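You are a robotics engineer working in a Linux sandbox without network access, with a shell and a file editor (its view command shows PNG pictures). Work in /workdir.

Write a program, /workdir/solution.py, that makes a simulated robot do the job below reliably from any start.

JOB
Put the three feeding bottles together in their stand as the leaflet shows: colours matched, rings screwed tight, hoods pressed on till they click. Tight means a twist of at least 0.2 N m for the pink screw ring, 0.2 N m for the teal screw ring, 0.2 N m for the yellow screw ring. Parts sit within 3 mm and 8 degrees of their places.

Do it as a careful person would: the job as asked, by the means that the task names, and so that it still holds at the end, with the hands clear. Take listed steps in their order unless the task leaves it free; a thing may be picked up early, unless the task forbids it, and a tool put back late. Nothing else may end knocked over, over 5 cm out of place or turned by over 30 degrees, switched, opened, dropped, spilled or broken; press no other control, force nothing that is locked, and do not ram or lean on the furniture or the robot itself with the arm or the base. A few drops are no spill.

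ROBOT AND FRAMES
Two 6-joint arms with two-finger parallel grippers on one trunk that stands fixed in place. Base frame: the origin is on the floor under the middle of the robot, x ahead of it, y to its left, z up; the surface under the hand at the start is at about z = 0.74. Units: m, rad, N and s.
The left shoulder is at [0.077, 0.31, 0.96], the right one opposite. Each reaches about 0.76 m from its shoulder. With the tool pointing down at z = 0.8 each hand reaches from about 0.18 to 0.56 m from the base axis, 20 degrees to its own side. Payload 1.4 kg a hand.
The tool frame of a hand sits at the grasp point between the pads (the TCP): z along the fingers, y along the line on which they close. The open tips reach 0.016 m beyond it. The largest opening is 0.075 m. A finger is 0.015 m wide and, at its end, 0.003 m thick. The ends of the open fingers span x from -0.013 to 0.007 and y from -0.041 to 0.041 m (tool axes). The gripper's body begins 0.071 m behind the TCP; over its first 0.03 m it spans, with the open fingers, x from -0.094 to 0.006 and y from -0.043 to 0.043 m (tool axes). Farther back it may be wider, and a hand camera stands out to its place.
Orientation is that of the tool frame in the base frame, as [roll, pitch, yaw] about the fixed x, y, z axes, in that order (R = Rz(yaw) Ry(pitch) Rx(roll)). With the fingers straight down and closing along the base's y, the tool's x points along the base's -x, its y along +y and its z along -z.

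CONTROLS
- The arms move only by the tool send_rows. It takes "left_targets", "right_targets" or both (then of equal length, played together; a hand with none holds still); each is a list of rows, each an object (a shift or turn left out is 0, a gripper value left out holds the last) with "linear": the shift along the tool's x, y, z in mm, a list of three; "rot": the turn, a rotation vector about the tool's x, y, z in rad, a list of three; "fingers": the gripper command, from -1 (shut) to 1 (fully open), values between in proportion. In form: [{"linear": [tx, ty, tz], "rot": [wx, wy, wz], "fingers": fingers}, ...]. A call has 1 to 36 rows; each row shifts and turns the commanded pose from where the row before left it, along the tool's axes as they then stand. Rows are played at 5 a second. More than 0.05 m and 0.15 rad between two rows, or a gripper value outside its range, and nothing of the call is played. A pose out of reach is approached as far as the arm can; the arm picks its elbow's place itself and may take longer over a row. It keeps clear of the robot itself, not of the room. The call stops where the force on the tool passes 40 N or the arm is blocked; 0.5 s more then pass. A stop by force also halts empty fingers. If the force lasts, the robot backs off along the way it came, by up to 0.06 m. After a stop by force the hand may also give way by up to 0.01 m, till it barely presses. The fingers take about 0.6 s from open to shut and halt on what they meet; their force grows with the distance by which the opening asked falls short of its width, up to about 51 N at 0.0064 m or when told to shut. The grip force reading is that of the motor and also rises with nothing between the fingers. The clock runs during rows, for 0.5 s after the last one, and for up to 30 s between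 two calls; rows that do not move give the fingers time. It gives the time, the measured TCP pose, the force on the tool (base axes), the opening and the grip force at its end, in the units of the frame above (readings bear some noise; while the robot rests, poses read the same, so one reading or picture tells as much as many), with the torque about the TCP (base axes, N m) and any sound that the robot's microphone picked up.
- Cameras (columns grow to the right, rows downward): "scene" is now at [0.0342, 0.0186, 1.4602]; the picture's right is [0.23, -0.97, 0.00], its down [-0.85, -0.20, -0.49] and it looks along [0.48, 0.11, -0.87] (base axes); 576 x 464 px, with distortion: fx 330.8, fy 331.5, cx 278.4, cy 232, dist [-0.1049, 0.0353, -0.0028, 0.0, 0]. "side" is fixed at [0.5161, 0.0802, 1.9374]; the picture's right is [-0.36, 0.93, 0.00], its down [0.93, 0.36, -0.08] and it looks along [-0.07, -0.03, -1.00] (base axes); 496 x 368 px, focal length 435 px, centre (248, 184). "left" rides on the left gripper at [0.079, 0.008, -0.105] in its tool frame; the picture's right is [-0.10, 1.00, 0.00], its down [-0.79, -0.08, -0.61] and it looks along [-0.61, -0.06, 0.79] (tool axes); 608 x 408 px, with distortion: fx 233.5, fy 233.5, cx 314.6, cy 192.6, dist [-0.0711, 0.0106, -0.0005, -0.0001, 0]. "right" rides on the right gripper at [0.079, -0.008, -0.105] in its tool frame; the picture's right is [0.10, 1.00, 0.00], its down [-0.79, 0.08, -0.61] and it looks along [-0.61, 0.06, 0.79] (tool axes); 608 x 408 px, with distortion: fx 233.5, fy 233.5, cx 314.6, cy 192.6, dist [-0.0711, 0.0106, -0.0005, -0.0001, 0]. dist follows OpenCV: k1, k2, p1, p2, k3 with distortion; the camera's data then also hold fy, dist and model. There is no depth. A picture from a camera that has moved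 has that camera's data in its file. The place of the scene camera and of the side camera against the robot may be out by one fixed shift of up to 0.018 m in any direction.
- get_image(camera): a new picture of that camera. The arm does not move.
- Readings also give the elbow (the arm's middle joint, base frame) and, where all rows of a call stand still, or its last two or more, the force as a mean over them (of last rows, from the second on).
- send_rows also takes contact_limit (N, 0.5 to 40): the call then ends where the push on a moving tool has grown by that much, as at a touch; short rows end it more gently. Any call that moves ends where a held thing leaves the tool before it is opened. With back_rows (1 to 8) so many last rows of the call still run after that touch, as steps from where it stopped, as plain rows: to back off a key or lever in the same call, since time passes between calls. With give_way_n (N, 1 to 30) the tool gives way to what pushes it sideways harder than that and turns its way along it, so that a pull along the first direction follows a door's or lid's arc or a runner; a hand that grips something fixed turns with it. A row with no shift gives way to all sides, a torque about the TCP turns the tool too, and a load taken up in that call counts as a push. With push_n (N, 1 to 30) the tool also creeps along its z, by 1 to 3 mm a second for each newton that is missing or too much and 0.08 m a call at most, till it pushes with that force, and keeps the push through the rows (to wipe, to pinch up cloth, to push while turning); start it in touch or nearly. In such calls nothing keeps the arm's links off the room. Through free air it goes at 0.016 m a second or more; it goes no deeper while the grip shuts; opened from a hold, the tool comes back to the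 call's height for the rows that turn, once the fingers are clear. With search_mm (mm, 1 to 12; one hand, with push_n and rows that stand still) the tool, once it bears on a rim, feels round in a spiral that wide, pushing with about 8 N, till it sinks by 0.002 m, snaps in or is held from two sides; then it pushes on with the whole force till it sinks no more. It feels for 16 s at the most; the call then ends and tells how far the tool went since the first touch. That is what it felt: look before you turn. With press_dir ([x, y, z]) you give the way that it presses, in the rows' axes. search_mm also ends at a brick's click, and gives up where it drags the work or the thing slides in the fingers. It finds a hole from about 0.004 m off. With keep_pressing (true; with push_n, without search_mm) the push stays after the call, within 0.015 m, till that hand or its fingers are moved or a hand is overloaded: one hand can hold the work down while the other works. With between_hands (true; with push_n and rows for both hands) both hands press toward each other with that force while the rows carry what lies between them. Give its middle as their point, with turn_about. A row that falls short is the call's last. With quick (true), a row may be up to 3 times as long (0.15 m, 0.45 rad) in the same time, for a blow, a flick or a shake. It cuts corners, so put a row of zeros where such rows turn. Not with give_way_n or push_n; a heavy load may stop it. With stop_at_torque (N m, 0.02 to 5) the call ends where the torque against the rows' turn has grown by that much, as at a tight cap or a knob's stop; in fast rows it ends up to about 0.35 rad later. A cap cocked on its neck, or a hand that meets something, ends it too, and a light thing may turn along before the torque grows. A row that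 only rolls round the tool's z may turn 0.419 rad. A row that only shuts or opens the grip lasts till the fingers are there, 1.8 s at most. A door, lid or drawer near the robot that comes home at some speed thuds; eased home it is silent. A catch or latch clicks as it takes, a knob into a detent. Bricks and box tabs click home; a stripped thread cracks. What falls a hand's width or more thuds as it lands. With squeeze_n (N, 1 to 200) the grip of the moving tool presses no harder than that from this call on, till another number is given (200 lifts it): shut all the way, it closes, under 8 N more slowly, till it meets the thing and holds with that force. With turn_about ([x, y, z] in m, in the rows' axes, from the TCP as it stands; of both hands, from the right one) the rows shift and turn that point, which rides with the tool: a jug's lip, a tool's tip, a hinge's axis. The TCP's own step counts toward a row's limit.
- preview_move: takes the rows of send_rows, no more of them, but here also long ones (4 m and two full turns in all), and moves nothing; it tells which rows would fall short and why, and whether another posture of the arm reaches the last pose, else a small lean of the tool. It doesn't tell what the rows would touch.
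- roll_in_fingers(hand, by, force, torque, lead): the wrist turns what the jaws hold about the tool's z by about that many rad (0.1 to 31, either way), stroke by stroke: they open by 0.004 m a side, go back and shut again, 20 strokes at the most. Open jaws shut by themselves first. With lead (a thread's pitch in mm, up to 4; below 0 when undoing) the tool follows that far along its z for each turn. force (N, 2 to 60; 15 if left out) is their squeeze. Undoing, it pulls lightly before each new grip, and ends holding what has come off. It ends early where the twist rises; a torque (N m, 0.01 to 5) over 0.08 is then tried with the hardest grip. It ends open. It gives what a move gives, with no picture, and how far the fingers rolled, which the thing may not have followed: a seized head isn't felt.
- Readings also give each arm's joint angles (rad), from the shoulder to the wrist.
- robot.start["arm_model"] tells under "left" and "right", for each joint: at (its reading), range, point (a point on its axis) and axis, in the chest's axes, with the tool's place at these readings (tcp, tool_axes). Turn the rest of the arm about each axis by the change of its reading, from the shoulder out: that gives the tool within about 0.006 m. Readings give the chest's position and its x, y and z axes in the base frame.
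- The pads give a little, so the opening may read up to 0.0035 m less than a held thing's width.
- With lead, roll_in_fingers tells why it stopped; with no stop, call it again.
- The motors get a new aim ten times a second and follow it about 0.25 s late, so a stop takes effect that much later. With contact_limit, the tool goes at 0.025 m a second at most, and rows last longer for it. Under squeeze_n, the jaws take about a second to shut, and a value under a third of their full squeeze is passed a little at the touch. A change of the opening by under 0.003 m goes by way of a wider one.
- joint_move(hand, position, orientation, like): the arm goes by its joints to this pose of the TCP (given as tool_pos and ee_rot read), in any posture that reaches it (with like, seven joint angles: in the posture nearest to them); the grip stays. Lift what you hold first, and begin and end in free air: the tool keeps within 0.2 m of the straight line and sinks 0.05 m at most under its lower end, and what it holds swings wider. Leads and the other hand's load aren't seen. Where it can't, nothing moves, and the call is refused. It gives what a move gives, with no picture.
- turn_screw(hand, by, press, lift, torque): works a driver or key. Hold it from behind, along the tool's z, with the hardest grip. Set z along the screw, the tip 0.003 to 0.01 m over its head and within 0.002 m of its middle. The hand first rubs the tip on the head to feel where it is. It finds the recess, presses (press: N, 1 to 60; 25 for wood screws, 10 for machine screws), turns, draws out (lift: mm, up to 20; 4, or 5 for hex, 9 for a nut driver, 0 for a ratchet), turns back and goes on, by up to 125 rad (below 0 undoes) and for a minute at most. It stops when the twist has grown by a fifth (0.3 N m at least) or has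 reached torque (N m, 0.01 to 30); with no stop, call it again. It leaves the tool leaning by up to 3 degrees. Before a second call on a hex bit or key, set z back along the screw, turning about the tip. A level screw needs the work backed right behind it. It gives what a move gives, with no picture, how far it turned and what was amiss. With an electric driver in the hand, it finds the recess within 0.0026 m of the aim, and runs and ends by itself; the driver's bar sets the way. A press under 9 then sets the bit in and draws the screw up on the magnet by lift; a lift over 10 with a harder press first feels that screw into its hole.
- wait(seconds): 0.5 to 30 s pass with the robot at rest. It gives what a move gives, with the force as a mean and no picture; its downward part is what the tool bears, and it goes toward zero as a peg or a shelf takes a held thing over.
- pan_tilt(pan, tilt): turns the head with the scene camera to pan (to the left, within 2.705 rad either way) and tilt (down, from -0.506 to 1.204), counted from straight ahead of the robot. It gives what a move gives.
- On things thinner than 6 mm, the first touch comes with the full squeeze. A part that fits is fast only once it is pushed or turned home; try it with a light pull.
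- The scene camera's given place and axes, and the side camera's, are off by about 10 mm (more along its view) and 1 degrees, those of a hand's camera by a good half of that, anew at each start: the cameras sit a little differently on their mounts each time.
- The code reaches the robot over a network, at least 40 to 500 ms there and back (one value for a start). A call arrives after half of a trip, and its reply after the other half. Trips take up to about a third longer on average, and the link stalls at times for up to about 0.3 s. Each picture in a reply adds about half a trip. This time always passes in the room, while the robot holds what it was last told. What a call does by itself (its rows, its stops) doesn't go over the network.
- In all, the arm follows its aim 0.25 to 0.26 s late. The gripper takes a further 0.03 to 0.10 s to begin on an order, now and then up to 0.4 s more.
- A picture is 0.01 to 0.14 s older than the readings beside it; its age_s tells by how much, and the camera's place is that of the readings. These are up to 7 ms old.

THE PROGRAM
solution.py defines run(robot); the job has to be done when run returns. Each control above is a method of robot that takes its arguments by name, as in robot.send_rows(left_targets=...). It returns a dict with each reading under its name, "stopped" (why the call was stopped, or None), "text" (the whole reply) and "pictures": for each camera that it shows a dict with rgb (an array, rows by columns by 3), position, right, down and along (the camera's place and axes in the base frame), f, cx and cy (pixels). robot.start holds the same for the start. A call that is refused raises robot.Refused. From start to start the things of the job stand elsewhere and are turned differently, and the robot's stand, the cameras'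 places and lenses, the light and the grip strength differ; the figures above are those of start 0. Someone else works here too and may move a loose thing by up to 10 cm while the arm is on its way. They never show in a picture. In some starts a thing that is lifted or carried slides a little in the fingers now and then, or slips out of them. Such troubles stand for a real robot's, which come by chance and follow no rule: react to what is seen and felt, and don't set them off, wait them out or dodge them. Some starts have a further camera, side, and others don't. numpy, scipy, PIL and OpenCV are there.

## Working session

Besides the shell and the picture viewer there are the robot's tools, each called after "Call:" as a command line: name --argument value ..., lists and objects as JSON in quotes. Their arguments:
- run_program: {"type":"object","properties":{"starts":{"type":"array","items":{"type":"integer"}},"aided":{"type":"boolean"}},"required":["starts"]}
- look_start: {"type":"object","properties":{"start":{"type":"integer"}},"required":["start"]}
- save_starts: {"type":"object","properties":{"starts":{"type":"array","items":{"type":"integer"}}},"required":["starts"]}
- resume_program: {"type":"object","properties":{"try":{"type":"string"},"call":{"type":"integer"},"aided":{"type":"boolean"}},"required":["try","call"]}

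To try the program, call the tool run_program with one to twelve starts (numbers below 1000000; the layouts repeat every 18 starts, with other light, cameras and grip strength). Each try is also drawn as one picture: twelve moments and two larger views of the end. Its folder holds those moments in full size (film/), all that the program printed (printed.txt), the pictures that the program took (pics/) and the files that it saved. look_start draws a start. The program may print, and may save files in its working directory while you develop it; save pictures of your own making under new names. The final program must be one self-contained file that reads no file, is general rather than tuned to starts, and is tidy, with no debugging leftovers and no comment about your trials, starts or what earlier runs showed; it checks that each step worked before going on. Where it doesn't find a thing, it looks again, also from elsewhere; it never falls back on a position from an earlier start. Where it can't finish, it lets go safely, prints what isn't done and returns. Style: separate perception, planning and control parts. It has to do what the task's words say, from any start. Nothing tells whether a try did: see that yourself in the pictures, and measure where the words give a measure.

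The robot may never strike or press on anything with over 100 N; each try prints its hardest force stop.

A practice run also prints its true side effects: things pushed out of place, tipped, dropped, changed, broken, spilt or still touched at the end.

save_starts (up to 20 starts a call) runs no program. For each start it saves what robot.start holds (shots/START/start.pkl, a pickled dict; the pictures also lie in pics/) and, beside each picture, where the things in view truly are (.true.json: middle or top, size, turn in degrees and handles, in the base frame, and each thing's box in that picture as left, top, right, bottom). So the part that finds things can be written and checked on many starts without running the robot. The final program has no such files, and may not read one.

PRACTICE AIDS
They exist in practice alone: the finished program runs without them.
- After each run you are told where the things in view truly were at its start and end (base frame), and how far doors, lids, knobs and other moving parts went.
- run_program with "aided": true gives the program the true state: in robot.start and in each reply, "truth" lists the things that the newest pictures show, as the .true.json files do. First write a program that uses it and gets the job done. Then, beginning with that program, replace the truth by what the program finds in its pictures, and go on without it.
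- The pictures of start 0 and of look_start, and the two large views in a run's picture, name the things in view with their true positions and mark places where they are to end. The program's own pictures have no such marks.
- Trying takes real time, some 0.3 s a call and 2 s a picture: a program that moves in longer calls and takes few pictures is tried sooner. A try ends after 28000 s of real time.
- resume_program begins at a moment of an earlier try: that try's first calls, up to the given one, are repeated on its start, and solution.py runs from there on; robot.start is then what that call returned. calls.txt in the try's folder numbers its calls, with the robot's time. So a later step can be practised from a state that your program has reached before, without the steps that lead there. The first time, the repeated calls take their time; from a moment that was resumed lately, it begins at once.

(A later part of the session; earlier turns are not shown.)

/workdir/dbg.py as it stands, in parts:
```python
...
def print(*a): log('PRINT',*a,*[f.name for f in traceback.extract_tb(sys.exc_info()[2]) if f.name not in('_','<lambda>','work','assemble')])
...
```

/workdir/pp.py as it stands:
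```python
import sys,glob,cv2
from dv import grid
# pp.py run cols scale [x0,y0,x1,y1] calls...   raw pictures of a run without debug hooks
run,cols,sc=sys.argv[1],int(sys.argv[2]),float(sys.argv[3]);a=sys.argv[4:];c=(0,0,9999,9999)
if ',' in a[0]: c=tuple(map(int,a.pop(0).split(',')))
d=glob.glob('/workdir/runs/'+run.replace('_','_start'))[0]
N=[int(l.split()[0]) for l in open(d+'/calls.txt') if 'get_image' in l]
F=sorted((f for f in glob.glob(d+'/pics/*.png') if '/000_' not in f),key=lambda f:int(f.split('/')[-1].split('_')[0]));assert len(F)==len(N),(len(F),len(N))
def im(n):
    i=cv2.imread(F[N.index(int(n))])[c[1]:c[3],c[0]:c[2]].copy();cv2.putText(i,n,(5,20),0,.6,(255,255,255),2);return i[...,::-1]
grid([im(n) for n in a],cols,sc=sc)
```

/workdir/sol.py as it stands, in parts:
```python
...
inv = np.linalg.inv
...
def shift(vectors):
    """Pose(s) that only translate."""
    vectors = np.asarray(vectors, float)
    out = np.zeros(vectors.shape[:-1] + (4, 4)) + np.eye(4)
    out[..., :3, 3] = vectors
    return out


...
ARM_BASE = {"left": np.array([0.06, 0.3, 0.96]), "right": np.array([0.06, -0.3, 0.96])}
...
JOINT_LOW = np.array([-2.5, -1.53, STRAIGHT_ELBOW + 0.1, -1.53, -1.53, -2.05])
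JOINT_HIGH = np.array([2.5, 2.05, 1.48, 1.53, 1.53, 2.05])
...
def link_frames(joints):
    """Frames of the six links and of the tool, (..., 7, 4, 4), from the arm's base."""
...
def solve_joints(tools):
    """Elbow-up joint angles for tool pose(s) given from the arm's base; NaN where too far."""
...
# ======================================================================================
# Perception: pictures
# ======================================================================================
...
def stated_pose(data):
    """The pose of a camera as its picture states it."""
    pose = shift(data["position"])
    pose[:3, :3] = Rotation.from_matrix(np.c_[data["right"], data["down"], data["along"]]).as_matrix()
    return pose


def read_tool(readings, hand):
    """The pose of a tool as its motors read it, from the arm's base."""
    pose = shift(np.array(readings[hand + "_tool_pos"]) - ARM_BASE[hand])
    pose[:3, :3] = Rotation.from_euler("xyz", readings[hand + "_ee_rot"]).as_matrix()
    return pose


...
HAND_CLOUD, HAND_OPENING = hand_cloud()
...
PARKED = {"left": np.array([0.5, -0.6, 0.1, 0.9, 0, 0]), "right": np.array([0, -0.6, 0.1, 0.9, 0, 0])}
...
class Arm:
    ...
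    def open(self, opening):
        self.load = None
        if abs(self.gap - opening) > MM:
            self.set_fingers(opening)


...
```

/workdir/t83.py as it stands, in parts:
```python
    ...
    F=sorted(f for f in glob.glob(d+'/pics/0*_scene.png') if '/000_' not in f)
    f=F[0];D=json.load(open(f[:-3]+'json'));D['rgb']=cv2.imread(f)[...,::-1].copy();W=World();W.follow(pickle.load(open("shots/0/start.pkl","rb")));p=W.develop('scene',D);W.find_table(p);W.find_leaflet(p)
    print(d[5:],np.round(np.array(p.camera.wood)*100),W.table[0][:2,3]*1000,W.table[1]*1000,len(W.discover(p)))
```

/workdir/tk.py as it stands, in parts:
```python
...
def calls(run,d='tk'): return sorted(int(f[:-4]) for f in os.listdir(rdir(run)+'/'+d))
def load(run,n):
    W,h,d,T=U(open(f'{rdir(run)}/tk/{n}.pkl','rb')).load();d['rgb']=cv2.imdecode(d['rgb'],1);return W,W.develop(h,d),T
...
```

View /workdir/runs/057_start165/film.png

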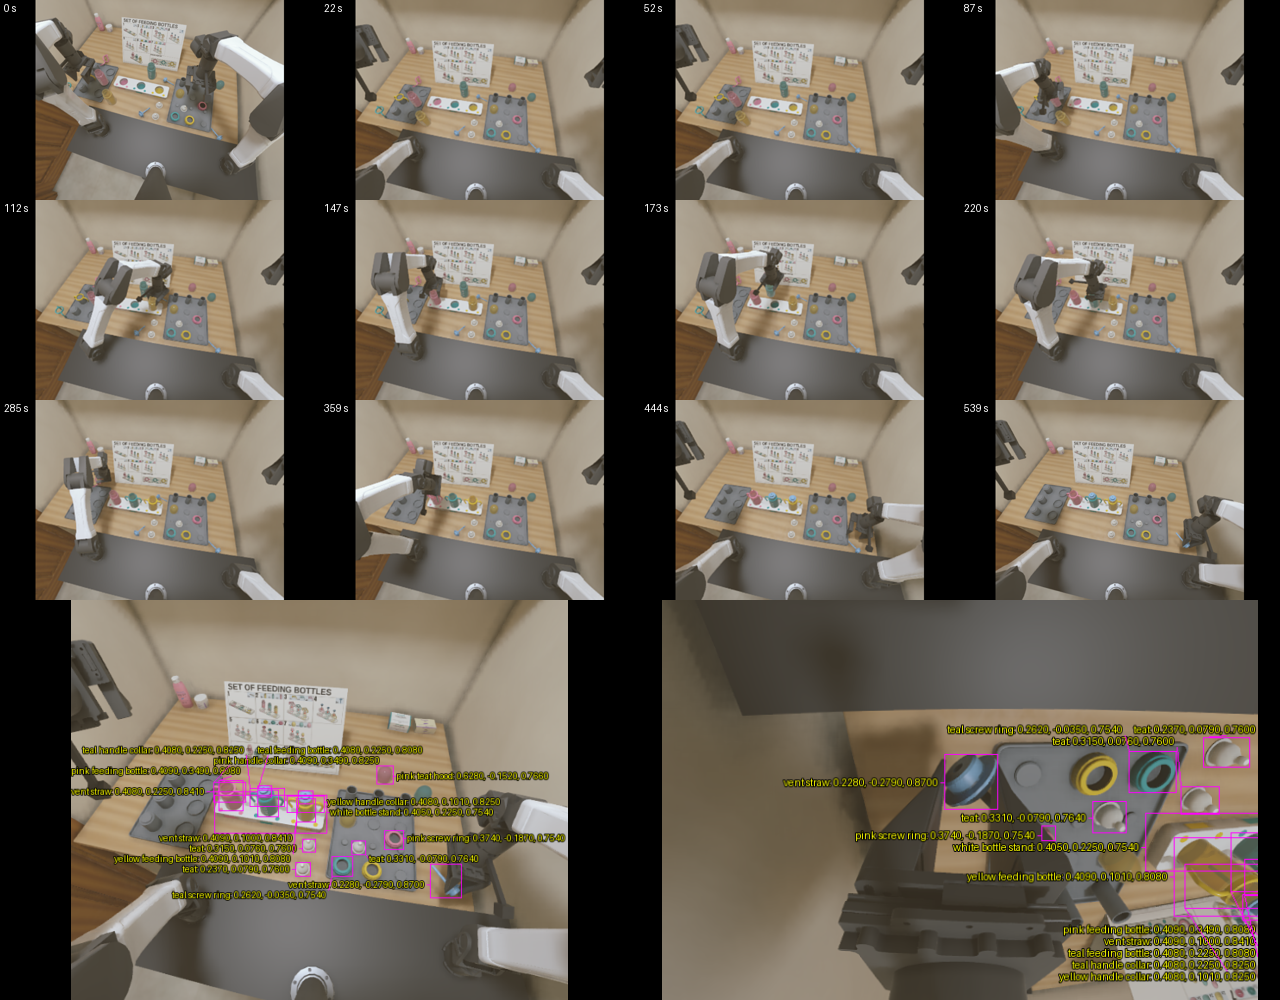

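View /workdir/runs/057_start164/film.png

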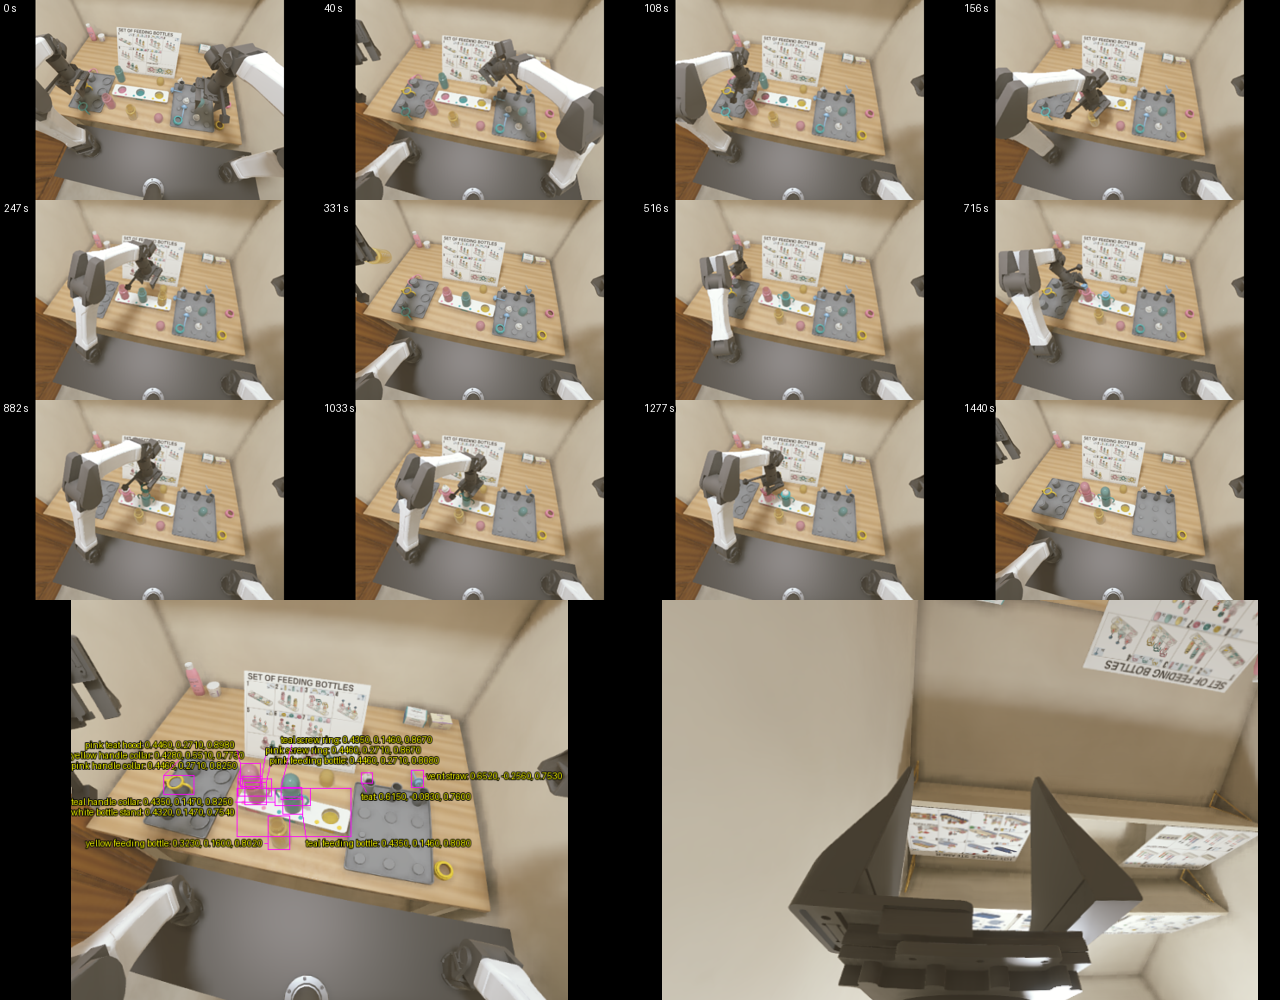

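View /workdir/runs/057_start169/film.png

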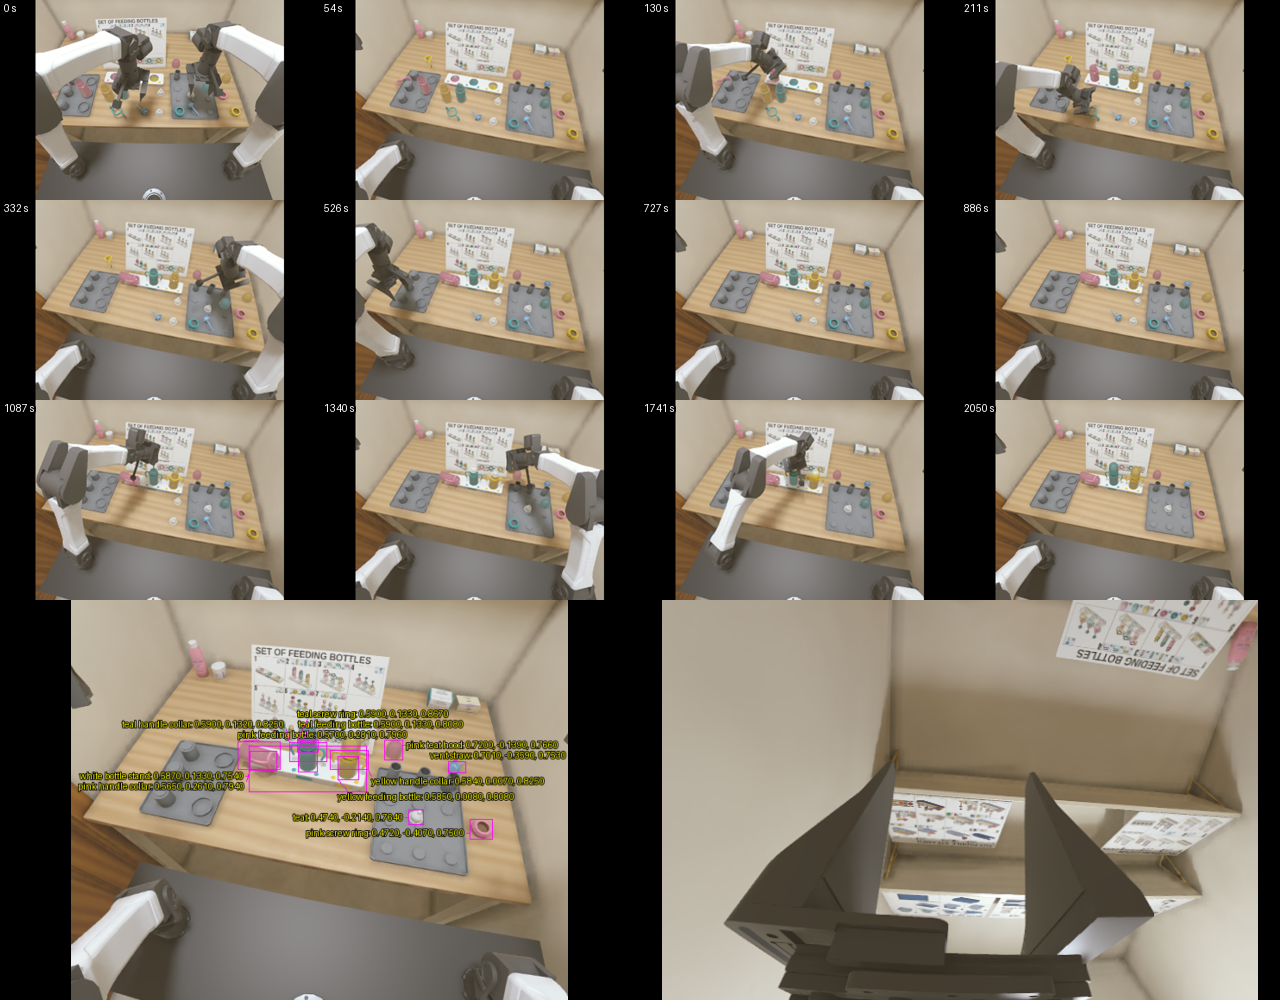

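```bash
cd /workdir && grep -n "def clearance" -B1 -A26 src/c_plan.py; grep -n "def path" -A42 src/c_plan.py; grep -n "def posture_cost" -A14 src/*.py; grep -n "class Terrain" -A45 src/c_plan.py; sed -n 300,324p src/e_job.py; for s in 164 169; do echo $s; awk '$1>50 && $1<235 && /get_image/{printf "%s(%d) ",$1,$2}' runs/057_start$s/calls.txt; echo; done; sed -n '232,262p' runs/057_start165/calls.txt | tr '\n' ';'
```

```text
66-
67:    def clearance(self, points, upward=1.0):
68-        """The least distance of each cloud of points from the terrain; headroom counts upward times."""
69-        headroom = (points[..., 2:].astype(np.float32) - self.heights(points)).min(-2)
70-        return np.minimum(np.maximum(upward * headroom, self.DISTANCES).min(-1), ROOMY)
71-
72-
73-# ======================================================================================
74-# Planning: ways to hold each part
75-# ======================================================================================
76-
77-@dataclass(frozen=True)
78-class Site:
79-    """A place on a part at which the fingers may close, in millimetres and degrees."""
80-    at: tuple
81-    width: float
82-    opening: float
83-    tip: float
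84-    cost: float = 0.0
85-    seat_tilt: float = -1.0
86-    turn: float = 0.0
87-    roll: float = 0.0
88-    floored: bool = False
89-    firmness: float = 1.0
90-
91-    @property
92-    def contact(self):
93-        """The site as seen from the tool."""
--
273-
274:    def clearance(self, terrain, hand, joints, gap, upward=1.0, load=None):
275-        """How far the arm, with its load, stays from everything else at each of several postures."""
276-        frames = self.world.tools[hand].frames(joints)
277-        gripper = carry(frames[:, 6], HAND_CLOUD + np.reshape(gap, (-1, 1, 1)) * HAND_OPENING)
278-        clouds = [gripper, carry(frames[:, 3], WRIST_CLOUD), carry(frames[:, 2], FOREARM_CLOUD)]
279-        if load is not None:
280-            clouds.append(carry(frames[:, 6] @ load.local, load.shape.points[:: 1 + len(load.shape.points) // 120]))
281-        other = HANDS[hand == "left"]
282-        own, others = frames[:, 2:, None, :3, 3], self.world.tools[other].frames(PARKED[other])[:, :3, 3]
283-        from_self = np.minimum(norm(own - others).min((1, 2)) - 0.15, frames[:, 3:, 0, 3].min(1) - 0.11)
284-        return np.minimum(terrain.clearance(np.concatenate(clouds, 1), upward), from_self)
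285-
286-    def costs(self, terrain, hand, tools, gaps, lift=0.03):
287-        """What it costs to bring the open fingers to each tool pose and to lift them away again."""
288-        tool, layout = self.world.tools[hand], tools.shape[:-2]
289-        tools, gaps = tools.reshape(-1, 4, 4), np.broadcast_to(gaps, layout).ravel()
290-        out = np.where((abs(tools[:, 2, 1]) < 0.75) & (tools[:, 2, 2] < 0.2), 6 * tools[:, 2, 1] ** 2, np.inf)
291-        for weight, distance in ((1.0, 0.0), (0.3, lift)):
292-            chosen = np.flatnonzero(np.isfinite(out))
293-            joints = tool.solve(backed_off(tools[chosen], distance))
294-            out[chosen] += weight * posture_cost(joints - tool.offset)
295-            joints, chosen = joints[np.isfinite(out[chosen])], chosen[np.isfinite(out[chosen])]
296-            for first in range(0, len(chosen), 500):
297-                batch = slice(first, first + 500)
298-                room = self.clearance(terrain, hand, joints[batch], gaps[chosen[batch]], upward=4.0)
299-                out[chosen[batch]] += np.where(room > 2 * MM, weight * 1.5 * (ROOMY / np.maximum(room, MM) - 1), np.inf)
300-        return out.reshape(layout)
376:    def path(self, hand, goal, gap, load=None):
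377-        """Closely spaced joints from here to a goal: straight if that is free, else up, across and down."""
378-        tool, terrain = self.world.tools[hand], Terrain(self.world)
379-
380-        def climb(joints, height, stray):
381-            pose = tool.frames(joints)[-1]
382-            *drift, pitch = stray * self.random.normal((-0.02, 0, 0, -0.3), (0.05, 0.05, 0, 0.35))
383-            rises = np.arange(0, height - pose[2, 3], 0.015)[1:, None]
384-            pitching = about(pose[:3, 3], spin(spin(Z, joints[0])[:3, 1], pitch * ramp(rises[:, 0], 0, 0.12)))
385-            steps = tool.solve(shift(rises * Z + ramp(rises, 0.03, 0.12) * drift) @ pitching @ pose)
386-            steps = steps[np.isfinite(steps).all(1)] - tool.offset
387-            return np.vstack([joints, np.clip(steps, JOINT_LOW + 0.04, JOINT_HIGH - 0.04) + tool.offset])
388-
389-        # a load is carried low, so that it does not fall far if it slips
390-        heights = np.arange(min(tool.position[2], tool.frames(goal)[-1, 2, 3], 1.0), 1.13, 0.025)
391-        trials = sorted(product(heights, range(8)), key=lambda trial: trial[0] + (0.012 if load else 0.3) * trial[1])
392-        best = np.inf, np.inf, None
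393-        for count, (height, variant) in enumerate(trials):
394-            up, down = climb(tool.joints, height, variant > 0), climb(goal, height, variant > 0)[::-1]
395-            joints = densify(np.r_[up, down], 0.025)
396-            room = self.clearance(terrain, hand, joints, gap, load=load)
397-            way = np.r_[0, np.cumsum(norm(np.diff(tool.frames(joints)[:, -1, :3, 3], axis=0)))]
398-            lack = (np.minimum(ROOMY, np.minimum(room[0] + 0.3 * way, room[-1] + 0.3 * (way[-1] - way))) - room).max()
399-            best = min(best, (way[-1] + 50 * lack, lack, joints), key=lambda tried: tried[0])
400-            if best[1] < np.interp(count, (10, 30), (3, 8)) * MM:
401-                break
402-        if best[1] > 21 * MM:
403-            raise Trouble("no free path")
404-        return best[2]
405-
406-    def nudge(self, upright, point, away):
407-        """The hand, and its first and last pose, to push a point of a cocked bottle back with shut fingers."""
408-        ways = list(product(carry(spin(Z, np.array([-20, 0, 20]) * DEG), away)[:, 0], np.arange(28, 50, 4) * MM))
409-        turns = combine(spin(Z, np.arange(-90, 91, 30) * DEG), spin(Y, np.arange(0, -50, -12) * DEG), DOWN,
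410-                        spin(Z, np.arange(-90, 91, 45) * DEG), shift(-12 * MM * Z))
411-        last = shift(np.array([point + way / norm(way) * distance for way, distance in ways]))[:, None] @ turns
412-        first, cocked = shift(1.3 * away) @ last, Terrain(self.world)
413-        costs = np.array([self.costs(upright, hand, last, 0) + self.costs(cocked, hand, first, 0) for hand in HANDS])
414-        costs += np.array([[600 * distance + 300 * norm(way - away)] for way, distance in ways])
415-        if not np.isfinite(costs).any():
416-            raise Trouble("no way to straighten the bottle")
417-        hand, *index = np.unravel_index(np.argmin(costs), costs.shape)
418-        return HANDS[hand], first[tuple(index)], last[tuple(index)]
src/c_plan.py:227:def posture_cost(joints):
src/c_plan.py-228-    """Grows as joint readings near their ends, a straight elbow or a locked wrist; infinite past them."""
src/c_plan.py-229-    spare = np.minimum(joints - JOINT_LOW, JOINT_HIGH - joints).min(-1)
src/c_plan.py-230-    bend, side = joints[..., 2] - STRAIGHT_ELBOW, abs(joints[..., 4])
src/c_plan.py-231-    cost = (2 * ramp(spare, 0.3, 0.05) ** 2 + 10 * ramp(bend, 0.65, 0.15) ** 3 + 3 * ramp(side, 0.3, 1.4) ** 2
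src/c_plan.py-232-            + 0.15 * joints[..., 5] ** 2 + 3 * ramp(joints[..., 1], -0.3, -0.9))
src/c_plan.py-233-    return np.where((spare > 0.04) & (side < 1.4) & (abs(joints[..., 0]) < 1.45), cost, np.inf)
src/c_plan.py-234-
src/c_plan.py-235-
src/c_plan.py-236-def tried_before(part, tools):
src/c_plan.py-237-    """How many times each tool pose, or one much like it, has been tried on a part in vain."""
src/c_plan.py-238-    return sum(ramp(np.linalg.norm(tools - tool, axis=(-2, -1)), 0.7, 0.2) for tool in part.tried_grasps)
src/c_plan.py-239-
src/c_plan.py-240-
src/c_plan.py-241-def densify(joints, step):
35:class Terrain:
36-    """A height map of all that stands still, widened step by step to give rough distances."""
37-
38-    CELL = 2 * MM
39-    CORNER = np.array([-0.05, -0.75])
40-    SIZE = np.array([600, 925])
41-    WIDENINGS = (1, 1, 2, 3, 5)
42-    DISTANCES = np.float32([-1, 1 * MM, 3 * MM, 6 * MM, 11 * MM, 19 * MM])
43-    TRUNK = block((-50, 165), (-500, 500), (0, 850)).points * MM
44-
45-    def __init__(self, world, leave_out=(), towers=None):
46-        """With towers, the bottles are taken to stand in their wells already, up to that height."""
47-        table, half = world.table
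48-        solids = [carry(table, block((-1, 1), (side * half[1], side * 1.5), (0, 2)).points) for side in (-1, 1)]
49-        for thing in world.things:
50-            if thing.known and thing not in leave_out and not isinstance(thing.parent, Tool):
51-                solids += np.split(carry(thing.pose, thing.shape.points), thing.shape.starts[1:-1])
52-        if towers:
53-            solids += [world.well(colour)[:3, 3] * (1, 1, 0) + solid([(0.03, towers)]).points for colour in COLOURS]
54-        levels = [np.full(self.SIZE, TABLE, np.float32)]
55-        for points in sorted(solids + [self.TRUNK], key=lambda points: points[:, 2].max()):
56-            cells = ((points[:, :2] - self.CORNER) / self.CELL * 16).astype(np.int32)[:, ::-1]
57-            cv2.fillConvexPoly(levels[0], cv2.convexHull(cells), max(points[:, 2].max(), TABLE), shift=4)
58-        for cells in self.WIDENINGS:
59-            disc = np.hypot(*np.ogrid[-cells:cells + 1, -cells:cells + 1]) < cells + 0.3
60-            levels.append(cv2.dilate(levels[-1], disc.view(np.uint8)))
61-        self.levels = np.stack(levels, -1)
62-
63-    def heights(self, points):
64-        cells = np.clip((points[..., :2] - self.CORNER) / self.CELL + 0.5, 0, self.SIZE - 1).astype(np.int32)
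65-        return self.levels[cells[..., 0], cells[..., 1]]
66-
67-    def clearance(self, points, upward=1.0):
68-        """The least distance of each cloud of points from the terrain; headroom counts upward times."""
69-        headroom = (points[..., 2:].astype(np.float32) - self.heights(points)).min(-2)
70-        return np.minimum(np.maximum(upward * headroom, self.DISTANCES).min(-1), ROOMY)
71-
72-
73-# ======================================================================================
74-# Planning: ways to hold each part
75-# ======================================================================================
76-
77-@dataclass(frozen=True)
78-class Site:
79-    """A place on a part at which the fingers may close, in millimetres and degrees."""
80-    at: tuple

    def check_seated(self, arm, part, colour):
        """Look whether a part sits straight and fully down; if it does not, its step is to be done again."""
        used, askew = [], []
        while len(used) < 4 and len(askew) < 2:
            self.look_at(arm, part, arm.tool.pose if len(used) < 2 else None, used)
            picture = self.link.picture(arm.hand)
            self.world.track(picture, leave_out=[part])
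            seen, pose = self.world.seen_askew(picture, part)
            if seen and pose is None:
                return
            askew += [pose] if seen else []
            used.append(picture.camera.position)
        if askew:
            part.place(None, askew[-1], 2.5, 5)
            part.may_have_fallen = part.kind == "straw"
        else:
            seat = part.parent, part.local
            part.lose()
            self.find([part])
            if not part.known:
                part.place(*seat, 0.6, (0.3, 0.3, 6))
                return
        raise Trouble(f"the {part} is not in its seat")

164
53(123) 55(127) 57(130) 66(147) 68(152) 70(156) 77(169) 79(174) 81(177) 90(195) 92(199) 94(204) 96(208) 105(225) 107(228) 109(231) 117(247) 119(250) 121(254) 130(272) 132(275) 135(279) 140(290) 143(294) 148(305) 150(308) 157(319) 159(322) 161(325) 163(330) 165(336) 168(341) 173(350) 175(353) 178(357) 183(369) 186(373) 191(388) 200(407) 202(411) 212(429) 214(437) 216(440) 223(458) 225(462) 233(480) 
169
55(106) 57(110) 59(112) 67(125) 69(129) 71(132) 79(146) 81(149) 83(152) 91(166) 93(170) 95(172) 100(181) 102(186) 104(188) 113(205) 115(211) 117(214) 122(221) 124(227) 126(230) 134(248) 136(256) 139(262) 147(275) 149(281) 151(284) 157(298) 159(301) 161(304) 163(309) 165(314) 167(319) 169(323) 171(327) 173(332) 175(334) 177(339) 180(348) 182(352) 184(357) 186(363) 188(366) 190(369) 192(384) 195(390) 205(406) 208(415) 217(431) 219(435) 225(444) 227(450) 229(453) 
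232 431.3 s get_image;233 440.4 s send_rows;234 444.4 s send_rows;235 444.5 s get_image;236 449.0 s send_rows;237 450.4 s send_rows;238 451.1 s joint_move;239 456.6 s send_rows;240 456.6 s get_image;241 462.4 s send_rows;242 462.5 s get_image;243 464.4 s send_rows;244 465.9 s send_rows;245 467.8 s send_rows;246 469.6 s send_rows;247 471.4 s send_rows;248 473.0 s send_rows;249 475.6 s send_rows;250 477.8 s send_rows;251 477.9 s get_image;252 482.7 s send_rows;253 483.5 s joint_move;254 487.2 s send_rows;255 490.5 s send_rows;256 494.5 s send_rows;257 498.0 s send_rows;258 501.6 s send_rows;259 503.5 s send_rows;260 505.4 s send_rows;261 507.7 s send_rows;262 510.1 s send_rows;
```

```bash
cd /workdir && python3 pp.py 057_164 4 0.62 66 68 70 77 79 81 90 92 94 96 109 117 119 121 130 132 135 140 143 150 && cp v/a.png v/a164.png; python3 pp.py 057_169 3 0.7 124 126 134 136 139 147 149 151 157 159 161 163 && cp v/a.png v/a169.png; python3 pp.py 057_165 2 0.9 235 240 242 251 && cp v/a.png v/a165.png
cat > t84.py <<'EOF'
from sol import *
import glob,json,pickle
np.set_printoptions(precision=3,suppress=True,linewidth=160)
def cams(run,hand,ns):
    d='runs/057_start%d'%run
    N=[int(l.split()[0]) for l in open(d+'/calls.txt') if 'get_image' in l]
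    F=sorted((f for f in glob.glob(d+'/pics/*.png') if '/000_' not in f),key=lambda f:int(f.split('/')[-1].split('_')[0]))
    st=pickle.load(open('shots/0/start.pkl','rb'))
    m=inv(shift(ARM_BASE[hand])@read_tool(st,hand))@stated_pose(st['pictures'][hand])
    for n in ns:
        f=F[N.index(n)]
        if hand not in f: continue
        T=stated_pose(json.load(open(f[:-3]+'json')))@inv(m);q=solve_joints(shift(-ARM_BASE[hand])@T)
        print(run,n,T[:3,3],'z',T[:3,2],'cam',(T@m)[:3,3],'q',q)
cams(165,'right',[235,240,242,251]);cams(164,'left',[66,68,70,77,79,81,90,92,94,96,105,107,109,117,119,121,130,132,135,140,143,150]);cams(169,'left',[134,136,139,147,149,151,157,159])
print(JOINT_LOW,JOINT_HIGH,ARM_BASE,PARKED,HAND_CLOUD.min(0),HAND_CLOUD.max(0))
print(link_frames(PARKED['right'])[:,:3,3])
EOF
python3 t84.py; grep -n "WRIST_CLOUD\|FOREARM_CLOUD\|HAND_CLOUD" src/*.py | head; grep -rh "out of reach" runs/*/printed.txt | cut -c1-500 | sort | uniq | shuf -n 8; ls runs/057_start165/film
```

```text
165 235 [ 0.266 -0.266  0.81 ] z [ 0.077  0.173 -0.982] cam [ 0.18  -0.275  0.908] q [-0.017  0.104  0.894  0.497  0.175  0.201]
165 240 [ 0.278 -0.279  0.789] z [-0.254  0.193 -0.948] cam [ 0.229 -0.295  0.91 ] q [-0.059  0.515  0.542  0.786  0.179  0.095]
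165 242 [ 0.196 -0.309  0.801] z [-0.488  0.17  -0.856] cam [ 0.179 -0.327  0.929] q [-0.164  0.514  0.678  0.916  0.088 -0.04 ]
165 251 [ 0.2   -0.31   0.799] z [-0.481  0.164 -0.861] cam [ 0.181 -0.326  0.927] q [-0.16   0.521  0.669  0.907  0.085 -0.033]
164 66 [0.492 0.296 0.905] z [ 0.168  0.013 -0.986] cam [0.396 0.298 0.995] q [-0.009  0.67  -0.36   1.093  0.015 -0.055]
164 68 [0.369 0.217 0.909] z [ 0.385  0.091 -0.918] cam [0.266 0.252 0.984] q [-0.403  0.081  0.474  0.682  0.237  0.128]
164 70 [0.294 0.183 0.885] z [ 0.107 -0.056 -0.993] cam [0.216 0.233 0.98 ] q [-0.464  0.084  0.538  0.828 -0.003  0.017]
164 77 [0.295 0.185 0.858] z [ 0.091 -0.048 -0.995] cam [0.219 0.233 0.954] q [-0.458  0.148  0.587  0.733 -0.003  0.021]
164 79 [ 0.437 -0.021  0.89 ] z [ 0.056 -0.224 -0.973] cam [0.364 0.044 0.978] q [-0.64   1.009 -0.89   1.269 -0.146 -0.182]
164 81 [0.455 0.046 0.869] z [ 0.082 -0.043 -0.996] cam [0.374 0.084 0.967] q [-0.553  0.974 -0.751  1.256  0.006 -0.218]
164 90 [0.477 0.05  0.916] z [ 0.221 -0.097 -0.97 ] cam [0.383 0.092 0.998] q [-0.533  0.861 -0.73   1.198  0.029 -0.195]
164 92 [ 0.414 -0.021  0.973] z [ 0.449  0.02  -0.893] cam [0.301 0.01  1.034] q [-0.818  0.715 -0.677  1.216  0.348 -0.439]
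164 94 [0.585 0.344 0.926] z [ 0.451 -0.089 -0.888] cam [0.466 0.356 0.983] q [ 0.125  0.797 -0.618  0.935 -0.145  0.053]
164 96 [0.555 0.337 0.879] z [ 0.218  0.023 -0.976] cam [0.454 0.339 0.964] q [ 0.07   0.951 -0.748  1.147  0.007  0.029]
164 105 [0.555 0.338 0.858] z [ 0.22   0.02  -0.975] cam [0.454 0.34  0.943] q [ 0.072  0.947 -0.659  1.06   0.004  0.032]
164 107 [0.509 0.222 0.905] z [ 0.335  0.036 -0.941] cam [0.405 0.252 0.981] q [-0.223  0.604 -0.237  0.877  0.109  0.127]
164 109 [0.457 0.17  0.875] z [ 0.2   -0.07  -0.977] cam [0.365 0.21  0.96 ] q [-0.316  0.582 -0.095  0.87  -0.004  0.019]
164 117 [0.471 0.139 0.912] z [ 0.246 -0.204 -0.948] cam [0.376 0.191 0.987] q [-0.33   0.563 -0.204  0.906 -0.113 -0.012]
164 119 [0.468 0.015 0.921] z [ 0.242 -0.327 -0.914] cam [0.386 0.095 0.986] q [-0.561  0.723 -0.485  0.94  -0.149  0.011]
164 121 [0.457 0.048 0.889] z [ 0.105 -0.131 -0.986] cam [0.385 0.112 0.979] q [-0.551  0.878 -0.655  1.189 -0.057  0.048]
164 130 [0.454 0.049 0.864] z [ 0.102 -0.124 -0.987] cam [0.383 0.113 0.955] q [-0.554  0.875 -0.55   1.094 -0.052  0.05 ]
164 132 [0.499 0.084 0.894] z [ 0.204 -0.063 -0.977] cam [0.411 0.133 0.98 ] q [-0.469  0.92  -0.751  1.19   0.036 -0.002]
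164 135 [0.465 0.054 0.895] z [ 0.291 -0.132 -0.948] cam [0.376 0.117 0.97 ] q [-0.566  0.692 -0.348  0.904  0.045  0.045]
164 140 [ 0.413 -0.019  0.897] z [ 0.114 -0.26  -0.959] cam [0.343 0.058 0.977] q [-0.683  0.778 -0.503  1.038 -0.13  -0.069]
164 143 [0.454 0.041 0.894] z [ 0.244 -0.165 -0.956] cam [0.37  0.108 0.971] q [-0.583  0.708 -0.373  0.937 -0.003  0.024]
164 150 [0.457 0.045 0.881] z [ 0.263 -0.151 -0.953] cam [0.371 0.111 0.957] q [-0.581  0.705 -0.313  0.871  0.018  0.036]
169 134 [0.514 0.117 0.913] z [ 0.153 -0.413 -0.898] cam [0.463 0.224 0.972] q [-0.314  0.756 -0.514  1.035 -0.353  0.614]
169 136 [0.531 0.568 0.876] z [ 0.527  0.075 -0.846] cam [0.436 0.497 0.935] q [ 0.628  0.817 -0.4    0.646 -0.252 -0.459]
169 139 [0.458 0.623 0.816] z [ 0.405  0.097 -0.909] cam [0.374 0.549 0.887] q [ 0.777  0.882 -0.325  0.639 -0.217 -0.307]
169 147 [0.463 0.62  0.794] z [ 0.401  0.093 -0.911] cam [0.379 0.546 0.865] q [ 0.765  0.929 -0.32   0.591 -0.212 -0.312]
169 149 [0.562 0.329 0.876] z [ 0.865 -0.195 -0.463] cam [0.431 0.334 0.857] q [ 0.194  0.462  0.524 -0.468 -0.366 -0.203]
169 151 [0.592 0.309 0.849] z [ 0.955 -0.134 -0.265] cam [0.468 0.305 0.802] q [ 0.117  0.67   0.583 -0.977 -0.247 -0.294]
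169 157 [0.531 0.262 0.85 ] z [ 0.939 -0.217 -0.267] cam [0.407 0.268 0.804] q [ 0.034  0.545  0.853 -1.119 -0.252 -0.302]
169 159 [0.527 0.194 0.895] z [ 0.901 -0.114 -0.418] cam [0.398 0.19  0.869] q [-0.217  0.303  0.724 -0.595  0.083 -0.389]
[-2.5   -1.53  -1.231 -1.53  -1.53  -2.05 ] [2.5  2.05 1.48 1.53 1.53 2.05] {'left': array([0.06, 0.3 , 0.96]), 'right': array([ 0.06, -0.3 ,  0.96])} {'left': array([ 0.5, -0.6,  0.1,  0.9,  0. ,  0. ]), 'right': array([ 0. , -0.6,  0.1,  0.9,  0. ,  0. ])} [-0.094 -0.046 -0.135] [0.094 0.046 0.016]
[[ 0.     0.     0.   ]
 [ 0.02   0.     0.   ]
 [-0.129  0.     0.218]
 [ 0.057  0.     0.388]
 [ 0.125  0.     0.359]
 [ 0.125  0.     0.359]
 [ 0.261  0.     0.254]]
src/c_plan.py:27:HAND_CLOUD, HAND_OPENING = hand_cloud()
src/c_plan.py:28:WRIST_CLOUD = lattice((-35, 110), (-42, 42), (-38, 100), 45) * MM
src/c_plan.py:29:FOREARM_CLOUD = lattice((60, 210), (-38, 38), (20, 20), 38) * MM
src/c_plan.py:277:        gripper = carry(frames[:, 6], HAND_CLOUD + np.reshape(gap, (-1, 1, 1)) * HAND_OPENING)
src/c_plan.py:278:        clouds = [gripper, carry(frames[:, 3], WRIST_CLOUD), carry(frames[:, 2], FOREARM_CLOUD)]
00_0s.png
01_22s.png
02_52s.png
03_87s.png
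04_112s.png
05_147s.png
06_173s.png
07_220s.png
08_285s.png
09_359s.png
10_444s.png
11_539s.png
```

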